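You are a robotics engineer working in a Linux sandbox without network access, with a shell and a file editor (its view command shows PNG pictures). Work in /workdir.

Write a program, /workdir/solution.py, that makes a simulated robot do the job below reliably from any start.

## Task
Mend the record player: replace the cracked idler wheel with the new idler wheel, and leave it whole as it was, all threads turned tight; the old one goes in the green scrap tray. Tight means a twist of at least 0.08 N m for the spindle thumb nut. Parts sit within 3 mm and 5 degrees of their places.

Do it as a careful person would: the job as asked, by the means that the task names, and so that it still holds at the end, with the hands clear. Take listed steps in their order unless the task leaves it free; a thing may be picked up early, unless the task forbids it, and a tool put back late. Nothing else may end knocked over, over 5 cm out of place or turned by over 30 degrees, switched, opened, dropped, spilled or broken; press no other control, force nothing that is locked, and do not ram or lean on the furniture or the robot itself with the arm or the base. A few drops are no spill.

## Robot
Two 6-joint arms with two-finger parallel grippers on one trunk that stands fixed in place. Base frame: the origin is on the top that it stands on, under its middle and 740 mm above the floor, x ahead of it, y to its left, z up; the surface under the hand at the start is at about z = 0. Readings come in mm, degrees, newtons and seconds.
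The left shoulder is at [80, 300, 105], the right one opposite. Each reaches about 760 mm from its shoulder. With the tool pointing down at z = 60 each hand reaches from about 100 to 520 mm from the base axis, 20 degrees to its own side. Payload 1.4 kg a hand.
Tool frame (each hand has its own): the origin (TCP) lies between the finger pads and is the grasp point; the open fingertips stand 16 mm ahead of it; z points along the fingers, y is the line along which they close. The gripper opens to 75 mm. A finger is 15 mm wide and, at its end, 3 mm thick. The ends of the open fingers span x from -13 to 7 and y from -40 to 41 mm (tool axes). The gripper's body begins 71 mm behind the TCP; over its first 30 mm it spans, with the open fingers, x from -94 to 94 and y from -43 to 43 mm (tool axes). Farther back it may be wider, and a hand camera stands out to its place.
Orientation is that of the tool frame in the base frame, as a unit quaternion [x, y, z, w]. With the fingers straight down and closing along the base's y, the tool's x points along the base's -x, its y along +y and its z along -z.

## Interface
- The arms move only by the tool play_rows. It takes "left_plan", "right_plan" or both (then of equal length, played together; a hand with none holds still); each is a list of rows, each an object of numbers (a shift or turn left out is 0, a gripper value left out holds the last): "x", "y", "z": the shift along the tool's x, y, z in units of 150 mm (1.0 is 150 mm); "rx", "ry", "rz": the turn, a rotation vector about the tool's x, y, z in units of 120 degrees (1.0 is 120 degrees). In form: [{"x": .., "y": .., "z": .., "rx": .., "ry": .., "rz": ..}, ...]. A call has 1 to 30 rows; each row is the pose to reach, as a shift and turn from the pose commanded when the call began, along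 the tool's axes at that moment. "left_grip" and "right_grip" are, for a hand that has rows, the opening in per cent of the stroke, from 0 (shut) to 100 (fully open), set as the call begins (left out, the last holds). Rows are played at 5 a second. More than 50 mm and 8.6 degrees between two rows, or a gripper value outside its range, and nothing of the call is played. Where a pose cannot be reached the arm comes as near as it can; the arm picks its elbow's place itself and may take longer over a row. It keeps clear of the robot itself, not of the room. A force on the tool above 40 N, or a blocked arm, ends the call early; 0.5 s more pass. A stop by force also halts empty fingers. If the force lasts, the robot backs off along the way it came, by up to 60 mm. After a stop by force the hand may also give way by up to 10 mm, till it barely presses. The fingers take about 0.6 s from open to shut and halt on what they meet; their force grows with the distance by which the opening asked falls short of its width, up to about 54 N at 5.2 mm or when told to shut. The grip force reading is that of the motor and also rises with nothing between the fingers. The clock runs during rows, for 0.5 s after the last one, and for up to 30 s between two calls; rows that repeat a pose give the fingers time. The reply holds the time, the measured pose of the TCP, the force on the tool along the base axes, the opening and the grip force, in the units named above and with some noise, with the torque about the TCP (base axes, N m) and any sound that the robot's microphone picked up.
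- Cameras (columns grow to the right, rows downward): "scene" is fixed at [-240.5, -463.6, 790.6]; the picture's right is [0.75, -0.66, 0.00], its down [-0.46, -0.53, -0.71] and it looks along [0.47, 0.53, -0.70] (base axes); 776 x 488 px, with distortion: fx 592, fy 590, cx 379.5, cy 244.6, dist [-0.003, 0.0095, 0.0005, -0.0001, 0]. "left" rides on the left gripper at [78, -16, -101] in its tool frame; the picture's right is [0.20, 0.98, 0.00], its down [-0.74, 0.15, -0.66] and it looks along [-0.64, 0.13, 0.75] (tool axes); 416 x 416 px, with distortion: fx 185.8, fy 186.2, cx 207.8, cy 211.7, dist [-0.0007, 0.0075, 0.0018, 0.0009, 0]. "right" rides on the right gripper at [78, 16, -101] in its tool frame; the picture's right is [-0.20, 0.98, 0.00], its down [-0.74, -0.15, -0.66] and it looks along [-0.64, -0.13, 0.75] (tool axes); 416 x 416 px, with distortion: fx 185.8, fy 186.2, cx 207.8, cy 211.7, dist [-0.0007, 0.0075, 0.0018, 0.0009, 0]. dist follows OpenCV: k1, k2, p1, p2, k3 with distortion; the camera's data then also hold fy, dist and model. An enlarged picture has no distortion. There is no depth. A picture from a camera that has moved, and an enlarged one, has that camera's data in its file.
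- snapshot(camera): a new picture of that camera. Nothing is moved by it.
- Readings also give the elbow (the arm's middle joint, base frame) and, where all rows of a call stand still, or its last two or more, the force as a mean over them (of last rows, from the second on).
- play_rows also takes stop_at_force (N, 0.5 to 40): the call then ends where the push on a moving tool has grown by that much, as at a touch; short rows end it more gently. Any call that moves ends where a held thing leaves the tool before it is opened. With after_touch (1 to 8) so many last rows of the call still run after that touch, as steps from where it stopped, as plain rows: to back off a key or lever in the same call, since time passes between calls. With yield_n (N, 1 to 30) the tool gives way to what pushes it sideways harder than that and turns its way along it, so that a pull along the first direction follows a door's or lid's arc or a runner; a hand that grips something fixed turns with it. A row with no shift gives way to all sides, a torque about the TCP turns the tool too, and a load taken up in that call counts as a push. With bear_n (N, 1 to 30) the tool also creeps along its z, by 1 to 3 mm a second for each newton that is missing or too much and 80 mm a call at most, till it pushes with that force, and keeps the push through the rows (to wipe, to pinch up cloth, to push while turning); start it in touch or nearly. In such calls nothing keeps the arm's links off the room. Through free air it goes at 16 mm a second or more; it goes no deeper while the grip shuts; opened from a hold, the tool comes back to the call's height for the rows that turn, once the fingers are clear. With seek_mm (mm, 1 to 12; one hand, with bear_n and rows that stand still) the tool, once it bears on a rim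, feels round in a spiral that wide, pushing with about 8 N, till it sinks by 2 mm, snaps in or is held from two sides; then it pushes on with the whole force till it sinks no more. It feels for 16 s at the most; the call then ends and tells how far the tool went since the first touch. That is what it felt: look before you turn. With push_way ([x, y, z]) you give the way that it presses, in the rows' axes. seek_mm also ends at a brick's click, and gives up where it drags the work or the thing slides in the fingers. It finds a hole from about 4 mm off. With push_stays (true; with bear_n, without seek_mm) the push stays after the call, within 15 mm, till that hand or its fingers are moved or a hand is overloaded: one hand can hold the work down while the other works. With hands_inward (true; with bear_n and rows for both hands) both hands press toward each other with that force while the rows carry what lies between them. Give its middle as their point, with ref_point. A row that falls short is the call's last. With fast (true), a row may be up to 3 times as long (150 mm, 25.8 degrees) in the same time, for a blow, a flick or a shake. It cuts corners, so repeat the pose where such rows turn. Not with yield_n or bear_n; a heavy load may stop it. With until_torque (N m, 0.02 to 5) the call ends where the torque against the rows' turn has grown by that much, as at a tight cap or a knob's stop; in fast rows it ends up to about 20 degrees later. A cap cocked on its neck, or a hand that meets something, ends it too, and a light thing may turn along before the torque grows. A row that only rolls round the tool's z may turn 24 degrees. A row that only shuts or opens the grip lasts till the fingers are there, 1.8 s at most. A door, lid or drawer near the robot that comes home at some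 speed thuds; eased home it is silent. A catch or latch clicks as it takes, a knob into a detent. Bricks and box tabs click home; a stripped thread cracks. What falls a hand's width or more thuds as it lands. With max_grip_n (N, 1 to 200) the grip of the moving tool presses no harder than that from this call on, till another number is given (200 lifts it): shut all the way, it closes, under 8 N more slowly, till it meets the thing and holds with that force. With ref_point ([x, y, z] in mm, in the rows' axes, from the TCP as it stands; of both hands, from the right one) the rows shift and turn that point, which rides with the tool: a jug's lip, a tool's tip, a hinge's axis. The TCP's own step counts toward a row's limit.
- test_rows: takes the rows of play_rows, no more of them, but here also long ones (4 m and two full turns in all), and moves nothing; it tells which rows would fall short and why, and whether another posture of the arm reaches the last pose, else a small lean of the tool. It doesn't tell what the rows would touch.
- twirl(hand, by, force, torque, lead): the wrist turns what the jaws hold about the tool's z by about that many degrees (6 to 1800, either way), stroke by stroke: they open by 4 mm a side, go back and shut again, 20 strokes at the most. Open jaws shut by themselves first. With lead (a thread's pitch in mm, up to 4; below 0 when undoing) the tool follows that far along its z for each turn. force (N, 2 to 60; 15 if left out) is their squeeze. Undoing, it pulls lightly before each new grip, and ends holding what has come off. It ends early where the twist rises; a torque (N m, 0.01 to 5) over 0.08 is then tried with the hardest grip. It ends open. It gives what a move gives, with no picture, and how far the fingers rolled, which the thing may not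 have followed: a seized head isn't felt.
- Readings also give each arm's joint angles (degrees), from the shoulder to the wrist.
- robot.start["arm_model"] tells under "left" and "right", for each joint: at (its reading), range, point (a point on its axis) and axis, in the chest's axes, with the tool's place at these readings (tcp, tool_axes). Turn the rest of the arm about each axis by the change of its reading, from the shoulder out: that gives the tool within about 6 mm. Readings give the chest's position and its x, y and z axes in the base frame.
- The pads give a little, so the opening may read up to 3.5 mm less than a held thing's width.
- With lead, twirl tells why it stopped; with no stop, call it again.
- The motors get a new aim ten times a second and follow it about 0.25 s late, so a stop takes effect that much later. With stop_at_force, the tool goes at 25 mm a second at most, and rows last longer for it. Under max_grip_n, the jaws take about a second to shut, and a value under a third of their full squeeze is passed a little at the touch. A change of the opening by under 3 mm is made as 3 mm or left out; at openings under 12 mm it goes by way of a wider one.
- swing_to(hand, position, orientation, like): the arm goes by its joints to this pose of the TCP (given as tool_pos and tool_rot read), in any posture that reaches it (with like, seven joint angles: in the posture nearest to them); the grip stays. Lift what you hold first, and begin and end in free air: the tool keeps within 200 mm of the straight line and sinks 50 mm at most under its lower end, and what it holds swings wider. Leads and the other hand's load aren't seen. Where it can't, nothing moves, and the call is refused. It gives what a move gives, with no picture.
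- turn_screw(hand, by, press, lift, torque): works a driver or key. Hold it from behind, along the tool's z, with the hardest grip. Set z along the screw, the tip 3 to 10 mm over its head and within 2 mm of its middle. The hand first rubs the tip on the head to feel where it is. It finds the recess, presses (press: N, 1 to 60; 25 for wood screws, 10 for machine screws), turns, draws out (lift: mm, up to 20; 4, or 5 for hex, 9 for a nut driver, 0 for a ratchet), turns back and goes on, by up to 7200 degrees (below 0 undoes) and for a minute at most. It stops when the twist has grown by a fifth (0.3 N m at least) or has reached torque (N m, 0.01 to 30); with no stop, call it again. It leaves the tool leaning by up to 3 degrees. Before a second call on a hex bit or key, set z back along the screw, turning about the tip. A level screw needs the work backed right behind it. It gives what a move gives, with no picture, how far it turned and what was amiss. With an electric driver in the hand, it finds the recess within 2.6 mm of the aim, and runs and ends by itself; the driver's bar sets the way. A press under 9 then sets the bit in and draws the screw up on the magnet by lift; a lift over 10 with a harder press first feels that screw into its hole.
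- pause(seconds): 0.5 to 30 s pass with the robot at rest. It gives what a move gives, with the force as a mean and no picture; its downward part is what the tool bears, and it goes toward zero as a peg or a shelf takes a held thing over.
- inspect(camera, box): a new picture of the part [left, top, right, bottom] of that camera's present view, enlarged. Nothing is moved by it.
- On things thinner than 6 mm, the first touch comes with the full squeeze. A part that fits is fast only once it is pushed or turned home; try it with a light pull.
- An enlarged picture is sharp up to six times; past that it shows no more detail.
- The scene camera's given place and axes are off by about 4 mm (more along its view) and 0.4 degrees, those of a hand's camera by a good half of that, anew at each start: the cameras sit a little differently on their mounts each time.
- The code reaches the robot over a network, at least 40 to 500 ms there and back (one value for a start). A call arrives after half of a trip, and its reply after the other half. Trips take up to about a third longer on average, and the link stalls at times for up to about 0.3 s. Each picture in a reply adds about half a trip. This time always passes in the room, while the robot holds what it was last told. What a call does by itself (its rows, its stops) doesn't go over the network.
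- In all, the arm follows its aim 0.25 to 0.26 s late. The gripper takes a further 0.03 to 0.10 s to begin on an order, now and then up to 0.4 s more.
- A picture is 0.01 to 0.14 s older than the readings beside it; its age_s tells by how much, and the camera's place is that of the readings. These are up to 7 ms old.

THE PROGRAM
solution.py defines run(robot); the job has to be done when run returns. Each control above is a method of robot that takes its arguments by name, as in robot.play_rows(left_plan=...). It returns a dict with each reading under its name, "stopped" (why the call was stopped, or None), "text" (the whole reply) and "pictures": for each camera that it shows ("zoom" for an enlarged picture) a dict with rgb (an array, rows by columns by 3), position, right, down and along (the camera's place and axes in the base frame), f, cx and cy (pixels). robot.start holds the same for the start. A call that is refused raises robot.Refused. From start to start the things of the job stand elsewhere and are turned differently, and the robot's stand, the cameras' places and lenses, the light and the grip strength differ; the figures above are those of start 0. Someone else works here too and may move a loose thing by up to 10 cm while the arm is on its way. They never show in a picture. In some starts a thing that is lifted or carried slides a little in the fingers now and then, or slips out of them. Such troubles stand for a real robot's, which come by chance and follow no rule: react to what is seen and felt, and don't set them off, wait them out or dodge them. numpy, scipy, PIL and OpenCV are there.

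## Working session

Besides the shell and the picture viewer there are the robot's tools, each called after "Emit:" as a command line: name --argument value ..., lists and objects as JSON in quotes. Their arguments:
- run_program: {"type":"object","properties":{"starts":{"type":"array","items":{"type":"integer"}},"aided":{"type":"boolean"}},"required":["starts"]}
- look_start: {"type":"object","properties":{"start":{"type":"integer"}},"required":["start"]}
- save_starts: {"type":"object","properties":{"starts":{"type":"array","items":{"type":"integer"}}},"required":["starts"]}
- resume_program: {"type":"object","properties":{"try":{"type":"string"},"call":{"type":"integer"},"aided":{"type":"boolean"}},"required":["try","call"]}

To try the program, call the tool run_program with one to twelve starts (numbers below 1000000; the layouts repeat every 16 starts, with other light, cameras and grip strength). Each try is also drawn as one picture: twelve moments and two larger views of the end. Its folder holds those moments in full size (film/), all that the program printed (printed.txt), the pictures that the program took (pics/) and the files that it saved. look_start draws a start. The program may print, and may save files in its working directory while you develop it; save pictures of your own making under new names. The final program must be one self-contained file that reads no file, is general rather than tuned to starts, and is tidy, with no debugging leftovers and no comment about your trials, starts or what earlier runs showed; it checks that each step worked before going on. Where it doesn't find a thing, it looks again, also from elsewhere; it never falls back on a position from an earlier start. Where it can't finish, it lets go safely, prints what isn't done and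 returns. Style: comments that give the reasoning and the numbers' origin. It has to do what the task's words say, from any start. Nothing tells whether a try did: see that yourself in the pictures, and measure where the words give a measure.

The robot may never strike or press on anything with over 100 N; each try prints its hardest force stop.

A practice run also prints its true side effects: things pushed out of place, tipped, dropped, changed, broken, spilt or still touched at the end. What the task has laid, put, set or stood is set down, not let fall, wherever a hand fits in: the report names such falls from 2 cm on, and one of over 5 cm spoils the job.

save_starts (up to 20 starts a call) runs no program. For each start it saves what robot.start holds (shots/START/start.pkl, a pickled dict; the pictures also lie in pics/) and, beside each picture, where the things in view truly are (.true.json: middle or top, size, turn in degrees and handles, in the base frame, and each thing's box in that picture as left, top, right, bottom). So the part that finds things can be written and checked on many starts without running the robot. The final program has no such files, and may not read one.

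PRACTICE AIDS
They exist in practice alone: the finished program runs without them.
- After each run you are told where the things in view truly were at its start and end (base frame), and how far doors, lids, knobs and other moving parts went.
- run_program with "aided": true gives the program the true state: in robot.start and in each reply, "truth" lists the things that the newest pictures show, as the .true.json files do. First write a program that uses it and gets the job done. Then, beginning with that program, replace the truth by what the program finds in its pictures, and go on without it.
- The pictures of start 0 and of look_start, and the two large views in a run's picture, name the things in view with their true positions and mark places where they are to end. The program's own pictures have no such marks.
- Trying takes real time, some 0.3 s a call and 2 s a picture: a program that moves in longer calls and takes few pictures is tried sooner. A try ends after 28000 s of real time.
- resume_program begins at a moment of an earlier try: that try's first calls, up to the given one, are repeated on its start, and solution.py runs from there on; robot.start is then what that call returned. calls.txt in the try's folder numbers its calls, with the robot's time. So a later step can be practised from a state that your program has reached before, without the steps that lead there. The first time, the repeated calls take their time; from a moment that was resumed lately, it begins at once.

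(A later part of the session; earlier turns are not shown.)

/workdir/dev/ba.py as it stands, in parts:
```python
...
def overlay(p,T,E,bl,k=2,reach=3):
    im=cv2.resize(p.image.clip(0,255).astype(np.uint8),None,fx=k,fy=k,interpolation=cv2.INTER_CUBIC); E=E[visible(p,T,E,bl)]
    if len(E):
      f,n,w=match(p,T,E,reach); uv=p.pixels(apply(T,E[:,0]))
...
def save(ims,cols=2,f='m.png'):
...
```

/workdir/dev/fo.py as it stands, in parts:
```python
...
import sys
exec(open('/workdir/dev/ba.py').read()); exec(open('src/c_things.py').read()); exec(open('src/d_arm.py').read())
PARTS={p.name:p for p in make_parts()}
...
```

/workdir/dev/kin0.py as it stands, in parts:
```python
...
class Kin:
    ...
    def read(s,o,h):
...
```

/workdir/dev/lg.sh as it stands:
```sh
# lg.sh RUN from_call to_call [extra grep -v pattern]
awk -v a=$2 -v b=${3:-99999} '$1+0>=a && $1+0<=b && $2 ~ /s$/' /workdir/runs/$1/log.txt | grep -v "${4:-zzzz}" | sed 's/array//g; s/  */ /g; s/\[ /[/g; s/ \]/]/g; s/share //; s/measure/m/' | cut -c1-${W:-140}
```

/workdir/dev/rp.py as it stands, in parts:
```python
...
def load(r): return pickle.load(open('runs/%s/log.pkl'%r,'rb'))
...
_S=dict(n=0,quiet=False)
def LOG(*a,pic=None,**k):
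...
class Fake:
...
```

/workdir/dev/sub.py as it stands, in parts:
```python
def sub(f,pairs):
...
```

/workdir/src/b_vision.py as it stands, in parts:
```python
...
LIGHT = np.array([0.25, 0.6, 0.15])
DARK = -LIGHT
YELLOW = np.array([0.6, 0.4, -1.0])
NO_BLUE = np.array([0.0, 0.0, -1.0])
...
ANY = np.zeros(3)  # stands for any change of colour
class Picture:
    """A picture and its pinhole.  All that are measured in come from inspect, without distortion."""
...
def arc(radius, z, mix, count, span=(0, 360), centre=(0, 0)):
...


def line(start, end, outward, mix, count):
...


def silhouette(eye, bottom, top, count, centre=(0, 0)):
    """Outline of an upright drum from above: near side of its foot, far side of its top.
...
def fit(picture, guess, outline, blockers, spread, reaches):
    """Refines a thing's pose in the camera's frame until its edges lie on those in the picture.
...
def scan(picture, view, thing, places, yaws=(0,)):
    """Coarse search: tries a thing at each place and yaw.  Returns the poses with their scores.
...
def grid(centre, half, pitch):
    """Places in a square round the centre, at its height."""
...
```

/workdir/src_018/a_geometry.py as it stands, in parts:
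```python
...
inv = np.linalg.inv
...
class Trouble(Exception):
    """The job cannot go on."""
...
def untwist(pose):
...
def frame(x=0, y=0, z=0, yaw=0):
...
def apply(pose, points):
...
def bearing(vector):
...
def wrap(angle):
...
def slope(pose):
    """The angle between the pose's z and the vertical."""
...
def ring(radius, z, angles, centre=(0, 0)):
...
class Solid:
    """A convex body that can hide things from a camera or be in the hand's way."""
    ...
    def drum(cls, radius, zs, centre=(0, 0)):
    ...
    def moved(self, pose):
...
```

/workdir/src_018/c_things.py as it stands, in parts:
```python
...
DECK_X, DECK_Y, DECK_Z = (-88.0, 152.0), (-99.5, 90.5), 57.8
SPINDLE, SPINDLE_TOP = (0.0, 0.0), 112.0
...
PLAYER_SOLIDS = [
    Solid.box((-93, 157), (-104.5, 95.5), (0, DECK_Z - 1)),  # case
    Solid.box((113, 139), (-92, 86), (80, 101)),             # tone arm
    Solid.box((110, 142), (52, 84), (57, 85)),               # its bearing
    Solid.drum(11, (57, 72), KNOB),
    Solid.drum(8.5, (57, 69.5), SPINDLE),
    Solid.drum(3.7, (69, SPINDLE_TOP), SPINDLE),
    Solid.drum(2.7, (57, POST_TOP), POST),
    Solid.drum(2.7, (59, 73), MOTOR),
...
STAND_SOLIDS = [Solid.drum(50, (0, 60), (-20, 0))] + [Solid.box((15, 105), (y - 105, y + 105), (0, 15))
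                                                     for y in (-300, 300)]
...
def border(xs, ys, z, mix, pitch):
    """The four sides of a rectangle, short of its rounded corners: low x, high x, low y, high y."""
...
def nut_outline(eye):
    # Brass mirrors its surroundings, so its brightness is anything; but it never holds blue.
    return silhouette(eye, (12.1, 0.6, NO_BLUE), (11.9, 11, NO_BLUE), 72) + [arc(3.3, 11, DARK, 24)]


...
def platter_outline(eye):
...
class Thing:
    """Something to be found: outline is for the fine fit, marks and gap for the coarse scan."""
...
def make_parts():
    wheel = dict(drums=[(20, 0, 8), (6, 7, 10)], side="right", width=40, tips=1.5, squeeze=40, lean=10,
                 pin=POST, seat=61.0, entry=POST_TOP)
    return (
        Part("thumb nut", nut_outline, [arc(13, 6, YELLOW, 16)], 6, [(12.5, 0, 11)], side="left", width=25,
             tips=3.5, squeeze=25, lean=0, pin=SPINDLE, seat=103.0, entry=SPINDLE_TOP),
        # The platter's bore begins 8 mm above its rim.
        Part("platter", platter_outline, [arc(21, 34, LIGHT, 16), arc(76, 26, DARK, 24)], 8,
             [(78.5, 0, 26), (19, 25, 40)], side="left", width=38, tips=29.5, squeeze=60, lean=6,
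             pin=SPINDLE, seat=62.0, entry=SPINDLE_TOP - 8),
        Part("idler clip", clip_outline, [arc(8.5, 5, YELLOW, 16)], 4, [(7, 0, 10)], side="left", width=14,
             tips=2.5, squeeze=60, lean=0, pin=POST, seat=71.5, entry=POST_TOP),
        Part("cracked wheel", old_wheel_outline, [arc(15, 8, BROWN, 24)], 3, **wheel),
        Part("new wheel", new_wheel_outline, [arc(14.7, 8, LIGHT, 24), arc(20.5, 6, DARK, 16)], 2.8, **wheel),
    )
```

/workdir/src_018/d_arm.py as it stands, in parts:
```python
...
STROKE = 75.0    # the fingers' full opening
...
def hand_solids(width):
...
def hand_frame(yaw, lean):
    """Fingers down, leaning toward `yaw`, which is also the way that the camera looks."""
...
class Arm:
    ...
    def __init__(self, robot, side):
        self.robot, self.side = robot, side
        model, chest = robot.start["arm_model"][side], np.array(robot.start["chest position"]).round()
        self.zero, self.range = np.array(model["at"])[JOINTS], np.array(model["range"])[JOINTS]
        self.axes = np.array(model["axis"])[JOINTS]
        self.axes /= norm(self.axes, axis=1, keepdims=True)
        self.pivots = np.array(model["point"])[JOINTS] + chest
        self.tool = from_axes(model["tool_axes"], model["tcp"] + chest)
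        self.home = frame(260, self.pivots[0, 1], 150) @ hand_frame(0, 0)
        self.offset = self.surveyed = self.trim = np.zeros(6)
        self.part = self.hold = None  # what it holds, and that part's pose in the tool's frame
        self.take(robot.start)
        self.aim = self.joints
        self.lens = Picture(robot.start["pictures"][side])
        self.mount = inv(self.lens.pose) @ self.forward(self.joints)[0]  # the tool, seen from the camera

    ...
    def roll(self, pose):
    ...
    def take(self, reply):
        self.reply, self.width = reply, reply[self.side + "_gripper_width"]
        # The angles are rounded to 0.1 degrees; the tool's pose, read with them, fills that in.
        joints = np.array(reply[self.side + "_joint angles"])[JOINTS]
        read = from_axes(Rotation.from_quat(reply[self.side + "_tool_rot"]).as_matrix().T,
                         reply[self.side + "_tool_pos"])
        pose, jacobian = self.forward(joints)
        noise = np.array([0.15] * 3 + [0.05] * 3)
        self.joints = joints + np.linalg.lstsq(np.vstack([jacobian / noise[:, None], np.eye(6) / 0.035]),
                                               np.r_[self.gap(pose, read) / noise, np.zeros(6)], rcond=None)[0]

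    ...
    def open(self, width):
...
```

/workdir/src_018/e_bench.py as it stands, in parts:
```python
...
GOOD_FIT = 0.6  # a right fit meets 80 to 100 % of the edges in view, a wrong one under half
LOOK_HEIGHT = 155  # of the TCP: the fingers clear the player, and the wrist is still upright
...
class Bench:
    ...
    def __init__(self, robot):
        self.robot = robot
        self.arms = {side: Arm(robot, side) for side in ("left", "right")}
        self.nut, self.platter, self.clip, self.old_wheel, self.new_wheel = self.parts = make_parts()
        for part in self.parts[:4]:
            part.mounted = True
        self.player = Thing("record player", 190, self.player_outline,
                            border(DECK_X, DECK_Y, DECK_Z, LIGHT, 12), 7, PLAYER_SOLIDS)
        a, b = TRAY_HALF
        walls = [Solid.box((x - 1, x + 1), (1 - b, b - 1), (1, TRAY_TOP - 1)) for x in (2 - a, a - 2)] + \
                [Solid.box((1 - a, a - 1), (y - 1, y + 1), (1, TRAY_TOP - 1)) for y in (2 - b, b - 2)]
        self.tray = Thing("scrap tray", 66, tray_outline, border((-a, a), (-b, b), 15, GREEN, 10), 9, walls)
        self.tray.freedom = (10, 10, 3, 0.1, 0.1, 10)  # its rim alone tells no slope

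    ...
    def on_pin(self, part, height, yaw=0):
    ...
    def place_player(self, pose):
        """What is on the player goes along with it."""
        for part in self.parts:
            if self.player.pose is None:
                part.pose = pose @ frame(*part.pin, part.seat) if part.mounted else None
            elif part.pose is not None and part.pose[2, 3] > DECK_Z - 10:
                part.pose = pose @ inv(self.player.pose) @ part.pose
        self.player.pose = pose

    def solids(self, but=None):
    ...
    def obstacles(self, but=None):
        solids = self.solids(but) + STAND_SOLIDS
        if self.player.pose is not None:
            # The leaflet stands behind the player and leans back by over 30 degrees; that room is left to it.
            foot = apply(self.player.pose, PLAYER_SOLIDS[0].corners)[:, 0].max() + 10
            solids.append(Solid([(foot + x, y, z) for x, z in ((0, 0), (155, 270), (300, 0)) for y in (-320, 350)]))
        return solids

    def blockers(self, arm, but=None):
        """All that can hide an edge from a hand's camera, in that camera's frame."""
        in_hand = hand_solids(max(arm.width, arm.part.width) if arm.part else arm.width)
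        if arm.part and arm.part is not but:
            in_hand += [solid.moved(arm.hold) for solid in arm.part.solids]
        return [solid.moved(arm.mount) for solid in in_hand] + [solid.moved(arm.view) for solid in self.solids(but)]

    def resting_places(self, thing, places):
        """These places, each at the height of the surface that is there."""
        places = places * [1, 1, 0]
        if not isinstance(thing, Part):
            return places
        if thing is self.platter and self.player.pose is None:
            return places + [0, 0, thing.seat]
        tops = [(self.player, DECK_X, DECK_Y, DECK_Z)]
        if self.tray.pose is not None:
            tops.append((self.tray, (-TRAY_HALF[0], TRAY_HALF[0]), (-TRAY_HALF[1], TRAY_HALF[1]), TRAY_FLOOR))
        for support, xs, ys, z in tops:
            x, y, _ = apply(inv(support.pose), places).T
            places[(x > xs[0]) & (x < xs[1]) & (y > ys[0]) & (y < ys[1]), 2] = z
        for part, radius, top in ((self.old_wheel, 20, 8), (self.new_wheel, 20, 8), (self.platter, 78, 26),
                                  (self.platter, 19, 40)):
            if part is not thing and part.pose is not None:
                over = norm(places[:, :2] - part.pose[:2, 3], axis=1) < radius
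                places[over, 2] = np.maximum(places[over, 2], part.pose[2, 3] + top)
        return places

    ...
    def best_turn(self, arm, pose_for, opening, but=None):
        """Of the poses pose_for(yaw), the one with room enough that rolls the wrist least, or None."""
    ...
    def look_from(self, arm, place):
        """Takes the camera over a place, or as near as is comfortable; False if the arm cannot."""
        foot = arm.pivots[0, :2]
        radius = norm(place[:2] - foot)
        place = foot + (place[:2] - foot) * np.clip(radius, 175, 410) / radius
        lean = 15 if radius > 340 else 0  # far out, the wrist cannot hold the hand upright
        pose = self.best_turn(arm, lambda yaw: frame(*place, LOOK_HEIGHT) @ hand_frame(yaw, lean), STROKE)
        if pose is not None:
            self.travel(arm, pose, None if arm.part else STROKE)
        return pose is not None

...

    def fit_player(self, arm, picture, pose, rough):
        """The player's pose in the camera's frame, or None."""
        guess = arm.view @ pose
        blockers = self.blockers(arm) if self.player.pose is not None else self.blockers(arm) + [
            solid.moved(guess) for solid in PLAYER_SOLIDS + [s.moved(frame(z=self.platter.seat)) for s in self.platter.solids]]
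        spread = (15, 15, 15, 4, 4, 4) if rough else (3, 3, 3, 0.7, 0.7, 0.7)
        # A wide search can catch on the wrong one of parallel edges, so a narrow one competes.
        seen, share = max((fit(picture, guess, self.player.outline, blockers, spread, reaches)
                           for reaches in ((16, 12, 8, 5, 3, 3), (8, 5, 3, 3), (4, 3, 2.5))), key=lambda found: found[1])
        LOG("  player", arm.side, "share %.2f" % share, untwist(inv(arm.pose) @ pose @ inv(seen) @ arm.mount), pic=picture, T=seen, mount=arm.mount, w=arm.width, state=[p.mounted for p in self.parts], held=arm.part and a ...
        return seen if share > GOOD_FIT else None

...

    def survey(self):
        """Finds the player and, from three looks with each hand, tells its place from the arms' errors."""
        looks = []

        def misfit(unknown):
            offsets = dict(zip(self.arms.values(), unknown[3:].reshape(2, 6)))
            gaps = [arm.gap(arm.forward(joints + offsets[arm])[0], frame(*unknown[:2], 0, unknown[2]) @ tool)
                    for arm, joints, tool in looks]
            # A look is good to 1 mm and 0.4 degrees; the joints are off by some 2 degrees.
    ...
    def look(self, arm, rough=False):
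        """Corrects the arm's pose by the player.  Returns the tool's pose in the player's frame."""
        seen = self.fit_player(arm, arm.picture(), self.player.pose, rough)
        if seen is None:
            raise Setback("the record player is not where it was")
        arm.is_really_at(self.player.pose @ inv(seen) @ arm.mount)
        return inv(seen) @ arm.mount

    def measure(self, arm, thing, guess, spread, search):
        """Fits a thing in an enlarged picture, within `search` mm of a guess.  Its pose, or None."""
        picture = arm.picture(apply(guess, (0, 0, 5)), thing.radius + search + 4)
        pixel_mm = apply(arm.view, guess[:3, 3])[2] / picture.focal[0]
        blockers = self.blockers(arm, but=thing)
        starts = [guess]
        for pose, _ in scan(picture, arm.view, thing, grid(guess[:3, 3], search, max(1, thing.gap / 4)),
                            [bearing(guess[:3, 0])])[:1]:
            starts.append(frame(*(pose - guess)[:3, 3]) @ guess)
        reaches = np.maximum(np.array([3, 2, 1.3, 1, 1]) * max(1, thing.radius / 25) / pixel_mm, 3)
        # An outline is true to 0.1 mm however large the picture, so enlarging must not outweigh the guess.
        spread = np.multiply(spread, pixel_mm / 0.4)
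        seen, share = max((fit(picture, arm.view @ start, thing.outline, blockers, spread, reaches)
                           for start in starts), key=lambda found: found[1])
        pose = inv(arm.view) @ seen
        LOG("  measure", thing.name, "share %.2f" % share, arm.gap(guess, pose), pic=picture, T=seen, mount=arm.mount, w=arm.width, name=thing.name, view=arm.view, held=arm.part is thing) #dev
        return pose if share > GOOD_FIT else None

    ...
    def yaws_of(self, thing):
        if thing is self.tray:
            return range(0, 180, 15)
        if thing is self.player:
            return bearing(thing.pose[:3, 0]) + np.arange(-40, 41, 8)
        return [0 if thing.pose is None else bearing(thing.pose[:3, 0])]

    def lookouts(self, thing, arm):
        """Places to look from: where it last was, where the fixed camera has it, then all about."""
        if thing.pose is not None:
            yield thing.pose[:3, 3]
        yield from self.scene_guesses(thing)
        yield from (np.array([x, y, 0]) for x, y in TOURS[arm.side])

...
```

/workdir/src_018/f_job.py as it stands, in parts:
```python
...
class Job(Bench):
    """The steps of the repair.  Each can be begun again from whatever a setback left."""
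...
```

View /workdir/m.png

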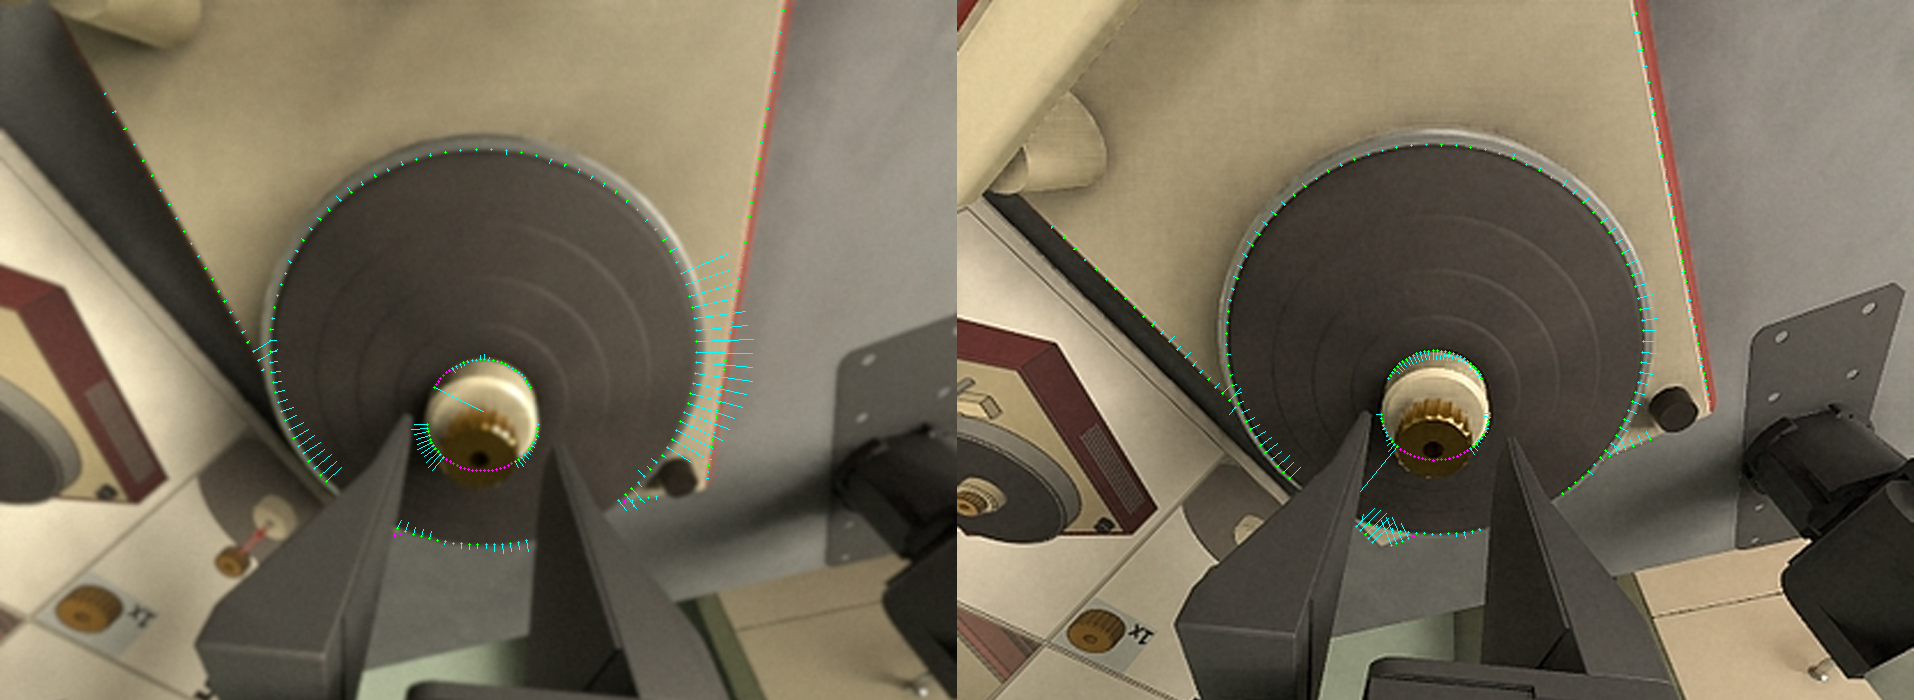

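```bash
cd /workdir && cat > dev/t12.py <<'E'
exec(open('/workdir/dev/rp.py').read())
for r,ms in (('018_start4',(10,12,14,41,119,397,452,455,485)),('018_start2',(10,12,14,41,110,303,320,323,344)),('018_start0',(10,12,14,28,100,315,336,339,351))):
  L=load(r); F={f['call']:f for f in L['fits']}; job=Job(Fake(L,0,0)); arm=job.arms['left']; arm.surveyed=[v for k,v in L['cp'].items() if v[0]==1][0][1]['arms']['left']['surveyed']
  for m in ms:
    f=F[m]; p=Picture(L['calls'][m][2]['pictures']['zoom']); pl=make_parts()[1]
    hand=[s.moved(f['mount']) for s in hand_solids(max(f['w'],25))]
    bl=hand+[s.moved(f['T']) for s in PLAYER_SOLIDS]+[s.moved(f['T']@frame(z=62)) for s in pl.solids]
    D,s1=fit(p,f['T'],deck_outline,bl,(3,3,3,3,3,1),(4,3,2.5))
    Q,s2=fit(p,f['T']@frame(z=62),platter_outline,hand+[Solid.drum(13,(104,121)).moved(f['T'])],(3,3,3,3,3,.01),(4,3,2.5,2.5))
    k=m
    while L['calls'][k][0] in('inspect','test_rows'): k-=1
    arm.take(L['calls'][k][2]); arm.offset=arm.surveyed; arm.mount=f['mount']
    def tilt(X):
        z=inv(arm.view)[:3,:3]@X[:3,2]; y=bearing((inv(arm.view)@f['T'])[:3,0]); return np.degrees(frame(yaw=-y)[:3,:3]@z)[:2]
    print(r[-1],m,'roll %.0f'%arm.roll(arm.pose),'%.2f %.2f'%(s1,s2),'joint',tilt(f['T']),'deck',tilt(D),'platter',tilt(Q),'pl-deck',tilt(Q)-tilt(D))
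E
python3 dev/t12.py
```

```text
4 10 roll 2 0.96 0.79 joint [ 0.29 -0.13] deck [0.43 0.7 ] platter [-0.3   0.82] pl-deck [-0.73  0.12]
4 12 roll 72 0.92 0.77 joint [0.56 0.08] deck [0.95 0.05] platter [0.61 1.43] pl-deck [-0.34  1.39]
4 14 roll -68 0.95 0.96 joint [-1.1   0.32] deck [-0.49 -0.24] platter [-1.2  -0.05] pl-deck [-0.71  0.19]
4 41 roll -100 0.99 0.89 joint [-1.02  0.8 ] deck [-0.54 -0.12] platter [-0.99  0.43] pl-deck [-0.45  0.55]
4 119 roll -100 0.99 0.89 joint [-1.01  0.76] deck [-0.48 -0.26] platter [-0.84  0.35] pl-deck [-0.36  0.6 ]
4 397 roll -0 0.90 0.89 joint [-0.25  0.19] deck [-0.3   0.37] platter [-0.66  0.38] pl-deck [-0.36  0.01]
4 452 roll 99 0.93 0.84 joint [0.28 0.3 ] deck [0.03 0.81] platter [0.61 1.09] pl-deck [0.58 0.27]
4 455 roll 100 0.90 0.89 joint [0.44 0.22] deck [0.27 0.52] platter [0.53 1.11] pl-deck [0.27 0.59]
4 485 roll 100 0.94 0.83 joint [0.45 0.24] deck [0.31 0.45] platter [0.57 1.64] pl-deck [0.25 1.19]
2 10 roll 5 0.98 0.98 joint [-0.04 -0.19] deck [0.5  0.49] platter [0.12 0.61] pl-deck [-0.39  0.12]
2 12 roll 73 0.99 0.97 joint [ 0.5  -0.05] deck [0.44 0.74] platter [0.39 0.75] pl-deck [-0.05  0.01]
2 14 roll -68 1.00 1.00 joint [-0.55  0.33] deck [ 0.38 -0.06] platter [-0.35  0.51] pl-deck [-0.74  0.57]
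2 41 roll -100 0.98 1.00 joint [-0.34  0.78] deck [0.34 0.14] platter [0.09 0.73] pl-deck [-0.25  0.59]
2 110 roll -100 0.99 0.97 joint [-0.34  0.73] deck [0.44 0.01] platter [0.08 0.62] pl-deck [-0.36  0.61]
2 303 roll -0 0.95 0.99 joint [0.43 0.06] deck [0.55 0.  ] platter [-0.27  0.14] pl-deck [-0.81  0.13]
2 320 roll 101 0.97 0.99 joint [ 0.95 -0.08] deck [0.64 0.71] platter [0.37 0.9 ] pl-deck [-0.27  0.18]
2 323 roll 100 0.99 1.00 joint [ 1.09 -0.24] deck [0.73 0.7 ] platter [0.44 0.79] pl-deck [-0.29  0.09]
2 344 roll 100 0.97 1.00 joint [ 1.21 -0.34] deck [0.5  0.71] platter [0.97 0.29] pl-deck [ 0.48 -0.42]
0 10 roll 0 0.99 0.97 joint [ 0.08 -0.02] deck [0.28 0.38] platter [-0.09  0.74] pl-deck [-0.37  0.36]
0 12 roll 72 0.94 0.93 joint [0.32 0.13] deck [0.01 0.8 ] platter [0.2  0.69] pl-deck [ 0.18 -0.11]
0 14 roll -69 0.99 0.99 joint [-0.72  0.16] deck [0.08 0.18] platter [-0.76  0.12] pl-deck [-0.84 -0.06]
0 28 roll -100 1.00 0.96 joint [-0.45  0.54] deck [-0.09  0.25] platter [-0.26  0.51] pl-deck [-0.18  0.27]
0 100 roll -101 0.99 0.97 joint [-0.42  0.43] deck [-0.04  0.17] platter [-0.15  0.36] pl-deck [-0.11  0.19]
0 315 roll 0 0.99 0.97 joint [-0.24  0.18] deck [-0.31  0.28] platter [-0.44  0.25] pl-deck [-0.13 -0.03]
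0 336 roll 100 0.96 0.94 joint [0.37 0.14] deck [0.12 0.45] platter [0.44 0.65] pl-deck [0.32 0.19]
0 339 roll 100 0.96 0.99 joint [0.46 0.05] deck [0.23 0.33] platter [0.27 0.82] pl-deck [0.04 0.48]
0 351 roll 100 0.99 0.99 joint [0.52 0.05] deck [0.19 0.32] platter [0.39 0.77] pl-deck [0.2  0.45]
```

```bash
cd /workdir && sh dev/lg.sh 018_start2 200 304 'player \|turn' | cut -c1-110 | head -90; python3 dev/fo.py 4 018_start2:247r,249r,258r,268r
```

```text
200 322s === CHECKPOINT 5
201 322s scene new wheel [(([55., -88., 0.]), 0.99), (([60., 302., 0.]), 0.46), (([410., 210., 0.]), 0.43)]
204 329s find new wheel [55. -87.5 0.] [(([68., -92., 0.]), 0.99), (([-5., 37., 0.]), 0.37), (([-20., 4., 0.])
205 329s m new wheel 1.00 [-1.28 -1.76 2.46 -0.72 0.15 0.]
208 334s m new wheel 1.00 [1.11 3.97 2.44 -0.71 0.29 -0.]
210 336s m new wheel 1.00 [-0.98 -0.79 -0.41 -0.43 0.26 -0.]
212 339s m new wheel 1.00 [-1.59 0.58 0.76 0.09 0.08 0.]
212 339s reach [-1.96 1.45 1.26 0.44 0.12 -0.16]
214 341s m new wheel 1.00 [0.05 -0.73 -0.59 -0.1 0.05 -0.]
214 341s reach [0.98 0.38 0.16 0.01 -0.12 -0.02]
215 343s shut new wheel 38.6
216 343s m new wheel 0.98 [-0.89 0.62 0.12 0.02 -0.07 -0.]
216 343s hold [-0.49 -1.01 18.27]
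217 346s lifted 16.1 of 15.0 None
221 350s m new wheel 0.88 [0.01 0.05 -0.05 0. -0.01 -0.]
221 350s hold [-0.51 -1.05 18.32] slope 0.6
224 353s m new wheel 0.96 [0.01 0.01 -0.01 0.02 -0.02 -0.]
224 353s hold [-0.51 -1.06 18.33] slope 0.2
224 353s align [-0.11 0.41 2.82 -0.14 -0.09 0.1]
227 356s m new wheel 0.98 [-0. -0. 0. 0.01 0.01 0.]
227 356s hold [-0.51 -1.05 18.33] slope 0.1
227 356s entered 6.1 [0.12 0.8 -0.13 -0.07] None
228 359s press 7.0 behind 7.4 load z 61.4 None [1.5, 4.4, 9.4]
233 363s m new wheel 0.92 [0.22 -0.17 -1.15 0.12 0.04 0.]
233 363s seated -0.4
234 369s === CHECKPOINT 6
237 372s find idler clip [201.7 160.16 57.8] [(([198., 162., 58.]), 1.0), (([244., 136., 58.]), 0.91), (([214.
238 372s m idler clip 0.89 [2.69 -0.75 3.18 0.02 0.06 0.]
242 377s m idler clip 0.86 [0.55 -1.88 0.01 0. -0. -0.]
245 380s m idler clip 0.76 [-0.17 0.08 0.01 -0. -0. -0.]
248 383s m idler clip 0.85 [0.03 -0.14 0. -0. -0. -0.]
248 383s reach [-0.31 0.85 -0.4 0.09 0.03 -0.23]
249 385s shut idler clip 11.9
251 385s m idler clip 0.88 [1.07 0.07 0.01 -0. 0. -0.]
251 385s hold [0.65 -0.03 19.83]
252 388s lifted 15.6 of 15.0 None
256 392s m idler clip 0.89 [-0.67 0.42 1.07 0.03 0.04 0.]
256 392s hold [1.16 0.54 18.75] slope 0.8
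259 394s m idler clip 0.86 [0.03 0.02 0.06 -0.07 -0.05 -0.]
259 394s hold [1.2 0.52 18.69] slope 0.2
259 394s align [0.65 0.03 0.15 -0. 0.2 0.18]
262 398s m idler clip 0.90 [0.11 -0.1 -0.39 -0.06 -0.01 -0.]
262 398s hold [1.1 0.43 19.08] slope 0.1
262 398s entered 6.4 [0.31 -0.19 -0.03 0.06] None
263 401s !! play_rows ['heard: snap']
263 401s press 24.0 behind 23.6 load z 71.1 snap [1.3, -2.4, 20.3]
268 405s m idler clip 0.93 [-0.08 -0.08 -1.23 0.03 -0.03 0.]
268 405s seated -0.4
268 405s === CHECKPOINT 7
271 411s find platter [236.47 328.3 0.] [(([232., 332., 0.]), 0.94), (([288., 260., 0.]), 0.45), (([172., 264.
272 411s m platter 1.00 [0.6 -2.51 -1.06 0.48 0.85 -0.]
275 415s m platter 1.00 [0.77 -0.91 -1.53 0.52 0.7 0.]
277 417s m platter 1.00 [0.36 -0.05 0.26 0.25 -0.06 0.]
279 419s m platter 1.00 [0.58 -0.13 0.19 0.04 -0.09 0.]
279 419s reach [0.73 0.39 -0.23 0.01 -0.19 0.12]
280 421s shut platter 37.0
281 421s m platter 0.97 [0.11 -0.07 -0. 0.02 -0.05 -0.]
281 421s hold [-0.68 -0.47 47.33]
282 423s lifted 13.3 of 15.0 None
286 428s m platter 0.95 [0.04 -0.06 0.03 -0.07 -0.09 0.]
286 428s hold [-0.67 -0.43 47.31] slope 0.4
289 431s m platter 0.98 [-0.04 0.02 0.02 0.04 0.03 0.]
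289 431s hold [-0.68 -0.42 47.28] slope 0.3
289 431s align [1.17 0.48 2.11 -0.3 -0.08 0.31]
292 434s m platter 0.97 [-0.01 0.02 0.02 0.01 0.02 -0.]
292 434s hold [-0.67 -0.43 47.27] slope 0.4
292 434s align [0.53 -1.12 2.08 -0.01 -0.4 -0.31]
295 437s m platter 0.98 [0.03 -0.02 -0.04 -0.01 -0.03 -0.]
295 437s hold [-0.68 -0.44 47.31] slope 0.3
295 437s align [-0.33 0.54 1.75 -0.28 -0.2 -0.22]
298 440s m platter 0.98 [-0.01 0. 0.02 -0. -0.02 -0.]
298 440s hold [-0.68 -0.41 47.28] slope 0.3
298 440s entered 7.2 [0.65 0.02 -0.14 -0.28] None
299 445s press 7.0 behind 7.6 load z 62.6 None [2.2, -1.7, 9.0]
304 448s m platter 1.00 [-0.63 0.26 0.01 -0.56 -0.2 0.]
304 448s seated 1.0
304 448s === CHECKPOINT 8Traceback (most recent call last):
  File "/workdir/dev/fo.py", line 22, in <module>
    p=pic(L,int(c.rstrip('r'))) ;
  File "/workdir/dev/fo.py", line 5, in pic
    def pic(L,n): return Picture(L['calls'][n][2]['pictures']['zoom'])
                                 ~~~~~~~~~~~~~~~~~~~~~~~~~~~~^^^^^^^^
KeyError: 'zoom'
```

View /workdir/m.png

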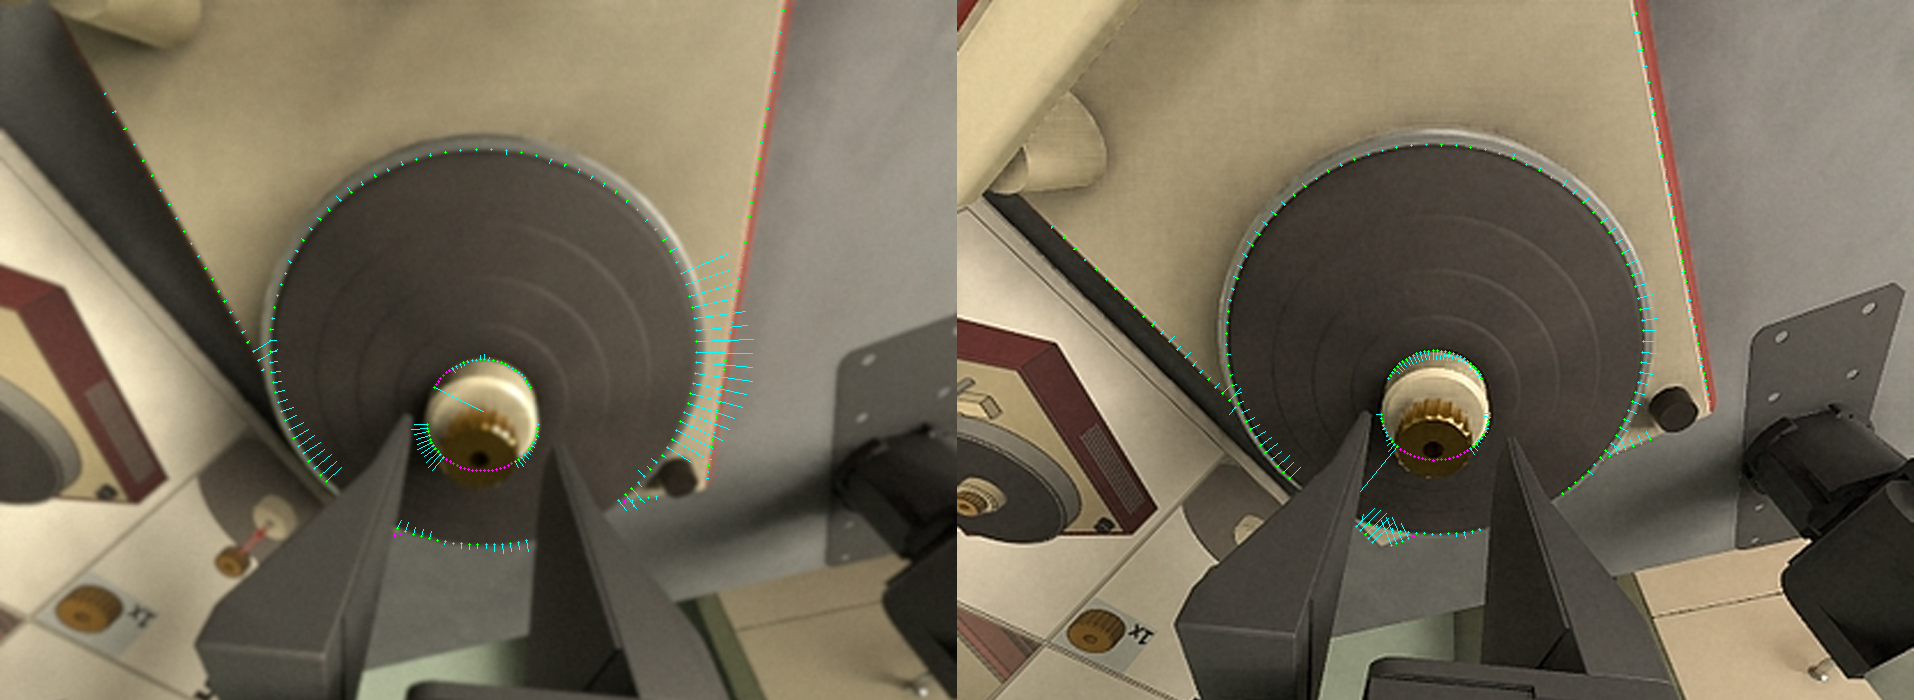

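```bash
cd /workdir && python3 - <<'E'
exec(open('dev/sub.py').read())
sub('c_things.py',[
("""    # Brass mirrors its surroundings, so its brightness is anything; but it never holds blue.
    return silhouette(eye, (12.1, 0.6, NO_BLUE), (11.9, 11, NO_BLUE), 72) + [arc(3.3, 11, DARK, 24)]
""","""    # Only its top face is free of knurls.  Brass mirrors its surroundings, so that may be light or dark.
    return [arc(11.7, 11, ANY, 72), arc(3.3, 11, ANY, 24)]


def spindle_outline(eye):
    \"\"\"The steel tip against the platter's cream hub; the origin is the middle of its top.\"\"\"
    toward = bearing(eye)
    sides = [line(*ring(3, 0, [angle]) - [(0, 0, 6), (0, 0, 1.5)], ring(1, 0, [angle])[0], -YELLOW, 12)
             for angle in (toward - 90, toward + 90)]
    return sides + [arc(2.2, 0, -YELLOW, 20, (toward + 130, toward + 230))]
"""),
("    Solid.drum(3.7, (69, SPINDLE_TOP), SPINDLE),\n","    Solid.drum(3.7, (69, 100), SPINDLE),\n    Solid.drum(1, (100, SPINDLE_TOP - 0.5), SPINDLE),        # slim, so that its own edges show\n"),
("tips=3.5, squeeze=25, lean=0, pin=SPINDLE, seat=103.0,","tips=3.0, squeeze=25, lean=0, pin=SPINDLE, seat=104.3,"),
])
sub('d_arm.py',[
("""        self.take(robot.start)
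        self.aim""","""        self.sounds = []
        self.take(robot.start)
        self.aim"""),
("""        # The angles are rounded""","""        self.sounds += re.findall(r"heard: (.*)", reply["text"])
        # The angles are rounded"""),
])
s=open('src/e_bench.py').read()
a=s.index("    def fit_player("); b=s.index("    def survey(")
s=s[:a]+'''    def fit_player(self, arm, picture, guess, rough):
        """Refines the player's pose in the camera's frame; None if it is not there."""
        blockers = self.blockers(arm, guess @ inv(self.player.pose))
        spread = (15, 15, 15, 4, 4, 4) if rough else (3, 3, 3, 0.7, 0.7, 0.7)
        # A wide search can catch on the wrong one of parallel edges, so a narrow one competes.
        seen, share = max((fit(picture, guess, self.player.outline, blockers, spread, reaches)
                           for reaches in ((16, 12, 8, 5, 3, 3), (8, 5, 3, 3), (4, 3, 2.5))), key=lambda found: found[1])
        # The platter fits at any yaw, so the deck has to bear the pose out by itself.
        deck = fit(picture, seen, deck_outline, blockers, (0.3,) * 3 + (0.1,) * 3, (5,))[1]
        LOG("  player", arm.side, "share %.2f %.2f" % (share, deck), untwist(inv(arm.mount) @ guess @ inv(seen) @ arm.mount), pic=picture, T=seen, mount=arm.mount, w=arm.width, state=[p.mounted for p in self.parts], held=arm.part and arm.part.name, hold=arm.hold) #dev
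        # The leaflet shows the player too, but upright and on the bench there is only the real one.
        pose = inv(arm.view) @ seen
        return seen if min(share, deck) > GOOD_FIT and slope(pose) < 12 and abs(pose[2, 3]) < 35 else None

    def player_guesses(self, arm, picture):
        """Poses in the camera's frame at which the player may be."""
        below, yaws = arm.pose[:3, 3] * [1, 1, 0], self.yaws_of(self.player)
        if not self.platter.mounted:
            yield arm.view @ self.player.pose
            yield from (arm.view @ pose for pose, _ in scan(picture, arm.view, self.player, grid(below, 140, 4), yaws))
            return
        # The round platter is found whatever the yaw, and with it the arm's errors; that leaves only the yaw.
        in_hand = [solid.moved(arm.mount) for solid in hand_solids(arm.width)]
        for hub, _ in scan(picture, arm.view, self.platter, grid(below + [0, 0, self.platter.seat], 160, 4)):
            seen, share = fit(picture, arm.view @ hub, platter_outline, in_hand, (15, 15, 15, 4, 4, 0.01),
                              (20, 16, 12, 8, 5, 3, 3))
            view = seen @ frame(z=-self.platter.seat)
            if share > GOOD_FIT:
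                yield from (view @ pose for pose, _ in scan(picture, view, self.player, np.zeros((1, 3)), yaws))

    def find_player(self, arm):
        """Returns the tool's true pose in the player's frame, from wherever that was found."""
        for place in self.lookouts(self.platter if self.platter.mounted else self.player, arm):
            if self.look_from(arm, place):
                picture = arm.picture()
                for guess in self.player_guesses(arm, picture):
                    seen = self.fit_player(arm, picture, guess, rough=True)
                    if seen is not None:
                        return inv(seen) @ arm.mount
        raise Trouble("the record player is not to be found")

'''+s[b:]
open('src/e_bench.py','w').write(s)
sub('e_bench.py',[
("""                            border(DECK_X, DECK_Y, DECK_Z, LIGHT, 12), 7, PLAYER_SOLIDS)
""","""                            border(DECK_X, DECK_Y, DECK_Z, LIGHT, 12), 5, PLAYER_SOLIDS)
        self.player.pose, self.player_seen = frame(x=2000), False  # in nobody's way until it is found
        for part in self.parts[:4]:
            part.pose, part.mounted = self.on_pin(part, part.seat), True
        self.spindle = Thing("spindle", 8, spindle_outline, [arc(3, 0, -YELLOW, 12)], 1.5, [])
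"""),
("""        for part in self.parts[:4]:
            part.mounted = True
""",""),
("""            if self.player.pose is None:
                part.pose = pose @ frame(*part.pin, part.seat) if part.mounted else None
            elif part.pose is not None and part.pose[2, 3] > DECK_Z - 10:
                part.pose = pose @ inv(self.player.pose) @ part.pose
        self.player.pose = pose
""","""            if part.pose is not None and part.pose[2, 3] > DECK_Z - 10:
                part.pose = pose @ inv(self.player.pose) @ part.pose
        self.player.pose, self.player_seen = pose, True
"""),
("""        solids = self.solids(but) + STAND_SOLIDS
        if self.player.pose is not None:
            # The leaflet stands behind the player and leans back by over 30 degrees; that room is left to it.
            foot = apply(self.player.pose, PLAYER_SOLIDS[0].corners)[:, 0].max() + 10
            solids.append(Solid([(foot + x, y, z) for x, z in ((0, 0), (155, 270), (300, 0)) for y in (-320, 350)]))
        return solids

    def blockers(self, arm, but=None):
""","""        # The leaflet stands behind the player and leans back by over 30 degrees; that room is left to it.
        foot = apply(self.player.pose, PLAYER_SOLIDS[0].corners)[:, 0].max() + 10
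        leaflet = Solid([(foot + x, y, z) for x, z in ((0, 0), (155, 270), (300, 0)) for y in (-320, 350)])
        return self.solids(but) + STAND_SOLIDS + [leaflet]

    def blockers(self, arm, view, but=None):
"""),
("[solid.moved(arm.view) for solid in self.solids(but)]","[solid.moved(view) for solid in self.solids(but)]"),
("blockers = self.blockers(arm, but=thing)","blockers = self.blockers(arm, arm.view, but=thing)"),
("        if thing is self.platter and self.player.pose is None:\n","        if thing is self.platter and thing.mounted:\n"),
("seen = self.fit_player(arm, arm.picture(), self.player.pose, rough)","seen = self.fit_player(arm, arm.picture(), arm.view @ self.player.pose, rough)"),
("""            return bearing(thing.pose[:3, 0]) + np.arange(-40, 41, 8)
""","""            return bearing(thing.pose[:3, 0]) + np.arange(-36, 37, 3) if self.player_seen else range(0, 360, 2)
"""),
("""        if thing.pose is not None:
            yield thing.pose[:3, 3]
""","""        if thing.pose is not None and self.player_seen:
            yield thing.pose[:3, 3]
"""),
("""        pose = self.best_turn(arm, lambda yaw: frame(*place, LOOK_HEIGHT) @ hand_frame(yaw, lean), STROKE)
""","""        height = max(LOOK_HEIGHT, SPINDLE_TOP + 12 + arm.hold[2, 3]) if arm.part else LOOK_HEIGHT
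        pose = self.best_turn(arm, lambda yaw: frame(*place, height) @ hand_frame(yaw, lean), STROKE)
"""),
])
E
cat > dev/t13.py <<'E'
# sighting test on all logged first looks and on bare-deck looks
exec(open('/workdir/dev/rp.py').read())
import time
_S['quiet']=True
for r in ('018_start9','018_start2','018_start4','018_start0','017_start9','017_start2','017_start4','017_start0'):
  L=load(r); tr={t['name']:t for t in L['calls'][0][2]['truth']}['turntable platter']; out=[]; seen_calls=set()
  for f in L['fits']:
    n=f['call']
    if not f['tag'].startswith('player') or n>26 or n in seen_calls: continue
    seen_calls.add(n); side=L['calls'][n][1]['camera']
    job=Job(Fake(L,0,0)); arm=job.arms[side]; k=n
    while L['calls'][k][0] in('inspect','test_rows'): k-=1
    arm.take(L['calls'][k][2]); arm.mount=f['mount']; p=Picture(L['calls'][n][2]['pictures']['zoom']); res=None
    for g in job.player_guesses(arm,p):
        s=job.fit_player(arm,p,g,True)
        if s is not None: res=inv(arm.view)@s; break
    out.append('%s%d:'%(side[0],n)+('NONE' if res is None else '%.0f,%.0f,%.0f/%.0f' % (*(res[:2,3]-tr['centre'][:2]),res[2,3],wrap(bearing(res[:3,0])-tr['yaw']))))
  print(r,' '.join(out))
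E
time python3 dev/t13.py
```

```text
018_start9 l10:6,11,2/-0 l12:NONE l14:9,10,2/-0 r18:NONE r22:NONE r25:NONE
018_start2 l10:8,-9,-0/-4 l12:6,-4,-0/-4 l14:8,-15,2/-4 r18:NONE r22:NONE r25:NONE
018_start4 l10:2,-20,0/-2 l12:4,-17,2/-1 l14:-1,-26,2/-2 r18:NONE r22:NONE r25:NONE
018_start0 l10:-7,-0,-1/-2 l12:-8,-3,1/-2 l14:-8,-3,-2/-2 r18:-6,29,12/1 r20:NONE r22:-10,33,14/2 l25:-8,-3,-3/-2
017_start9 l10:6,10,2/-0 l12:4,13,-1/-0 l14:8,10,2/-0 l16:8,11,1/0 l19:8,10,1/-0 l25:7,9,1/-0
017_start2 l10:8,-9,-0/-4 l12:6,-4,-0/-4 l14:8,-15,2/-4 l16:7,-15,3/-4 l19:7,-14,3/-4 l25:5,-15,2/-4
017_start4 l10:2,-20,-0/-2 l12:5,-16,2/-1 l14:-0,-25,2/-2 l16:0,-25,3/-2 l19:-0,-23,3/-2 l22:-1,-24,3/-2 l25:-1,-24,3/-2
017_start0 l10:-7,0,-1/-2 l12:-8,-3,1/-2 l14:-9,-3,-3/-2 l16:-8,-2,-3/-2 l19:-7,-2,-3/-2 l25:-7,-2,-3/-2
real	0m20.116s
user	0m18.251s
sys	0m1.540s
```

```bash
cd /workdir && cat > dev/t14.py <<'E'
exec(open('/workdir/dev/rp.py').read())
exec(open('dev/ba.py').read().split("def load")[1].split("\n",1)[1])
ims=[]
for r,n in (('018_start9',12),('018_start9',18),('018_start2',18),('018_start4',18),('018_start0',20),('018_start2',22)):
    L=load(r); f=[f for f in L['fits'] if f['call']==n][0]; side=L['calls'][n][1]['camera']
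    job=Job(Fake(L,0,0)); arm=job.arms[side]; k=n
    while L['calls'][k][0] in('inspect','test_rows'): k-=1
    arm.take(L['calls'][k][2]); arm.mount=f['mount']; p=Picture(L['calls'][n][2]['pictures']['zoom'])
    hub=scan(p,arm.view,job.platter,grid(arm.pose[:3,3]*[1,1,0]+[0,0,62],160,4))[0][0]
    hand=[s.moved(arm.mount) for s in hand_solids(arm.width)]
    seen,share=fit(p,arm.view@hub,platter_outline,hand,(15,15,15,4,4,.01),(20,16,12,8,5,3,3))
    print(r,n,share,untwist(inv(arm.view@hub)@seen))
    ims.append(overlay(p,seen,np.vstack(platter_outline(inv(seen)[:3,3])),hand,k=1))
    for g in job.player_guesses(arm,p): print('  yaw',bearing((inv(arm.view)@g)[:3,0])); job.fit_player(arm,p,g,True)
save([cv2.resize(i,(600,600)) for i in ims],3)
E
python3 dev/t14.py
```

```text
018_start9 12 0.7401129943502824 [-1.6  -6.68  2.04  2.71  0.82  0.  ]
  yaw -57.98153342237748
0   player left share 0.89 0.00 [ 0.13 -0.73 -3.24 -0.27  1.2  -1.18]
  yaw -57.98326304063437
0   player left share 0.89 0.00 [ 0.08 -0.47 -3.11 -0.09  1.17 -1.18]
018_start9 18 0.7354497354497355 [-0.49  3.87  4.12  0.23  2.59  0.  ]
  yaw -62.02649263749704
0   player right share 0.89 0.00 [-0.39  1.16 -2.14  0.    0.87  0.6 ]
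  yaw -62.02799185256816
0   player right share 0.89 0.00 [-0.38  1.07 -2.17 -0.05  0.85  0.61]
018_start2 18 0.7900552486187845 [ 1.81  3.3  -2.39 -2.05  0.59  0.  ]
  yaw -77.98329466276023
0   player right share 0.85 0.00 [ 1.8  -0.12 -1.77 -0.51  0.02 -1.83]
018_start4 18 0.7868852459016393 [ 2.4  -0.22 -0.22 -1.61  1.28  0.  ]
  yaw -105.98641110199868
0   player right share 0.85 0.00 [-0.37  1.57 -2.93 -0.11  0.89  0.6 ]
018_start0 20 0.6524064171122995 [-7.43 -5.54 10.19  4.27 -1.14 -0.  ]
  yaw -14.003070997537643
0   player right share 0.52 0.17 [ 0.18  0.51 -0.34  0.39  0.13  0.82]
  yaw -14.002881974894743
0   player right share 0.52 0.17 [ 0.06  0.64 -0.39  0.44  0.2   0.7 ]
  yaw -13.958369594070009
0   player right share 0.63 0.15 [ 0.32  0.18 -0.06  0.2  -0.04  0.71]
018_start2 22 0.3924050632911392 [ 4.78 15.46 -7.48 -3.95 -0.94 -0.  ]
```

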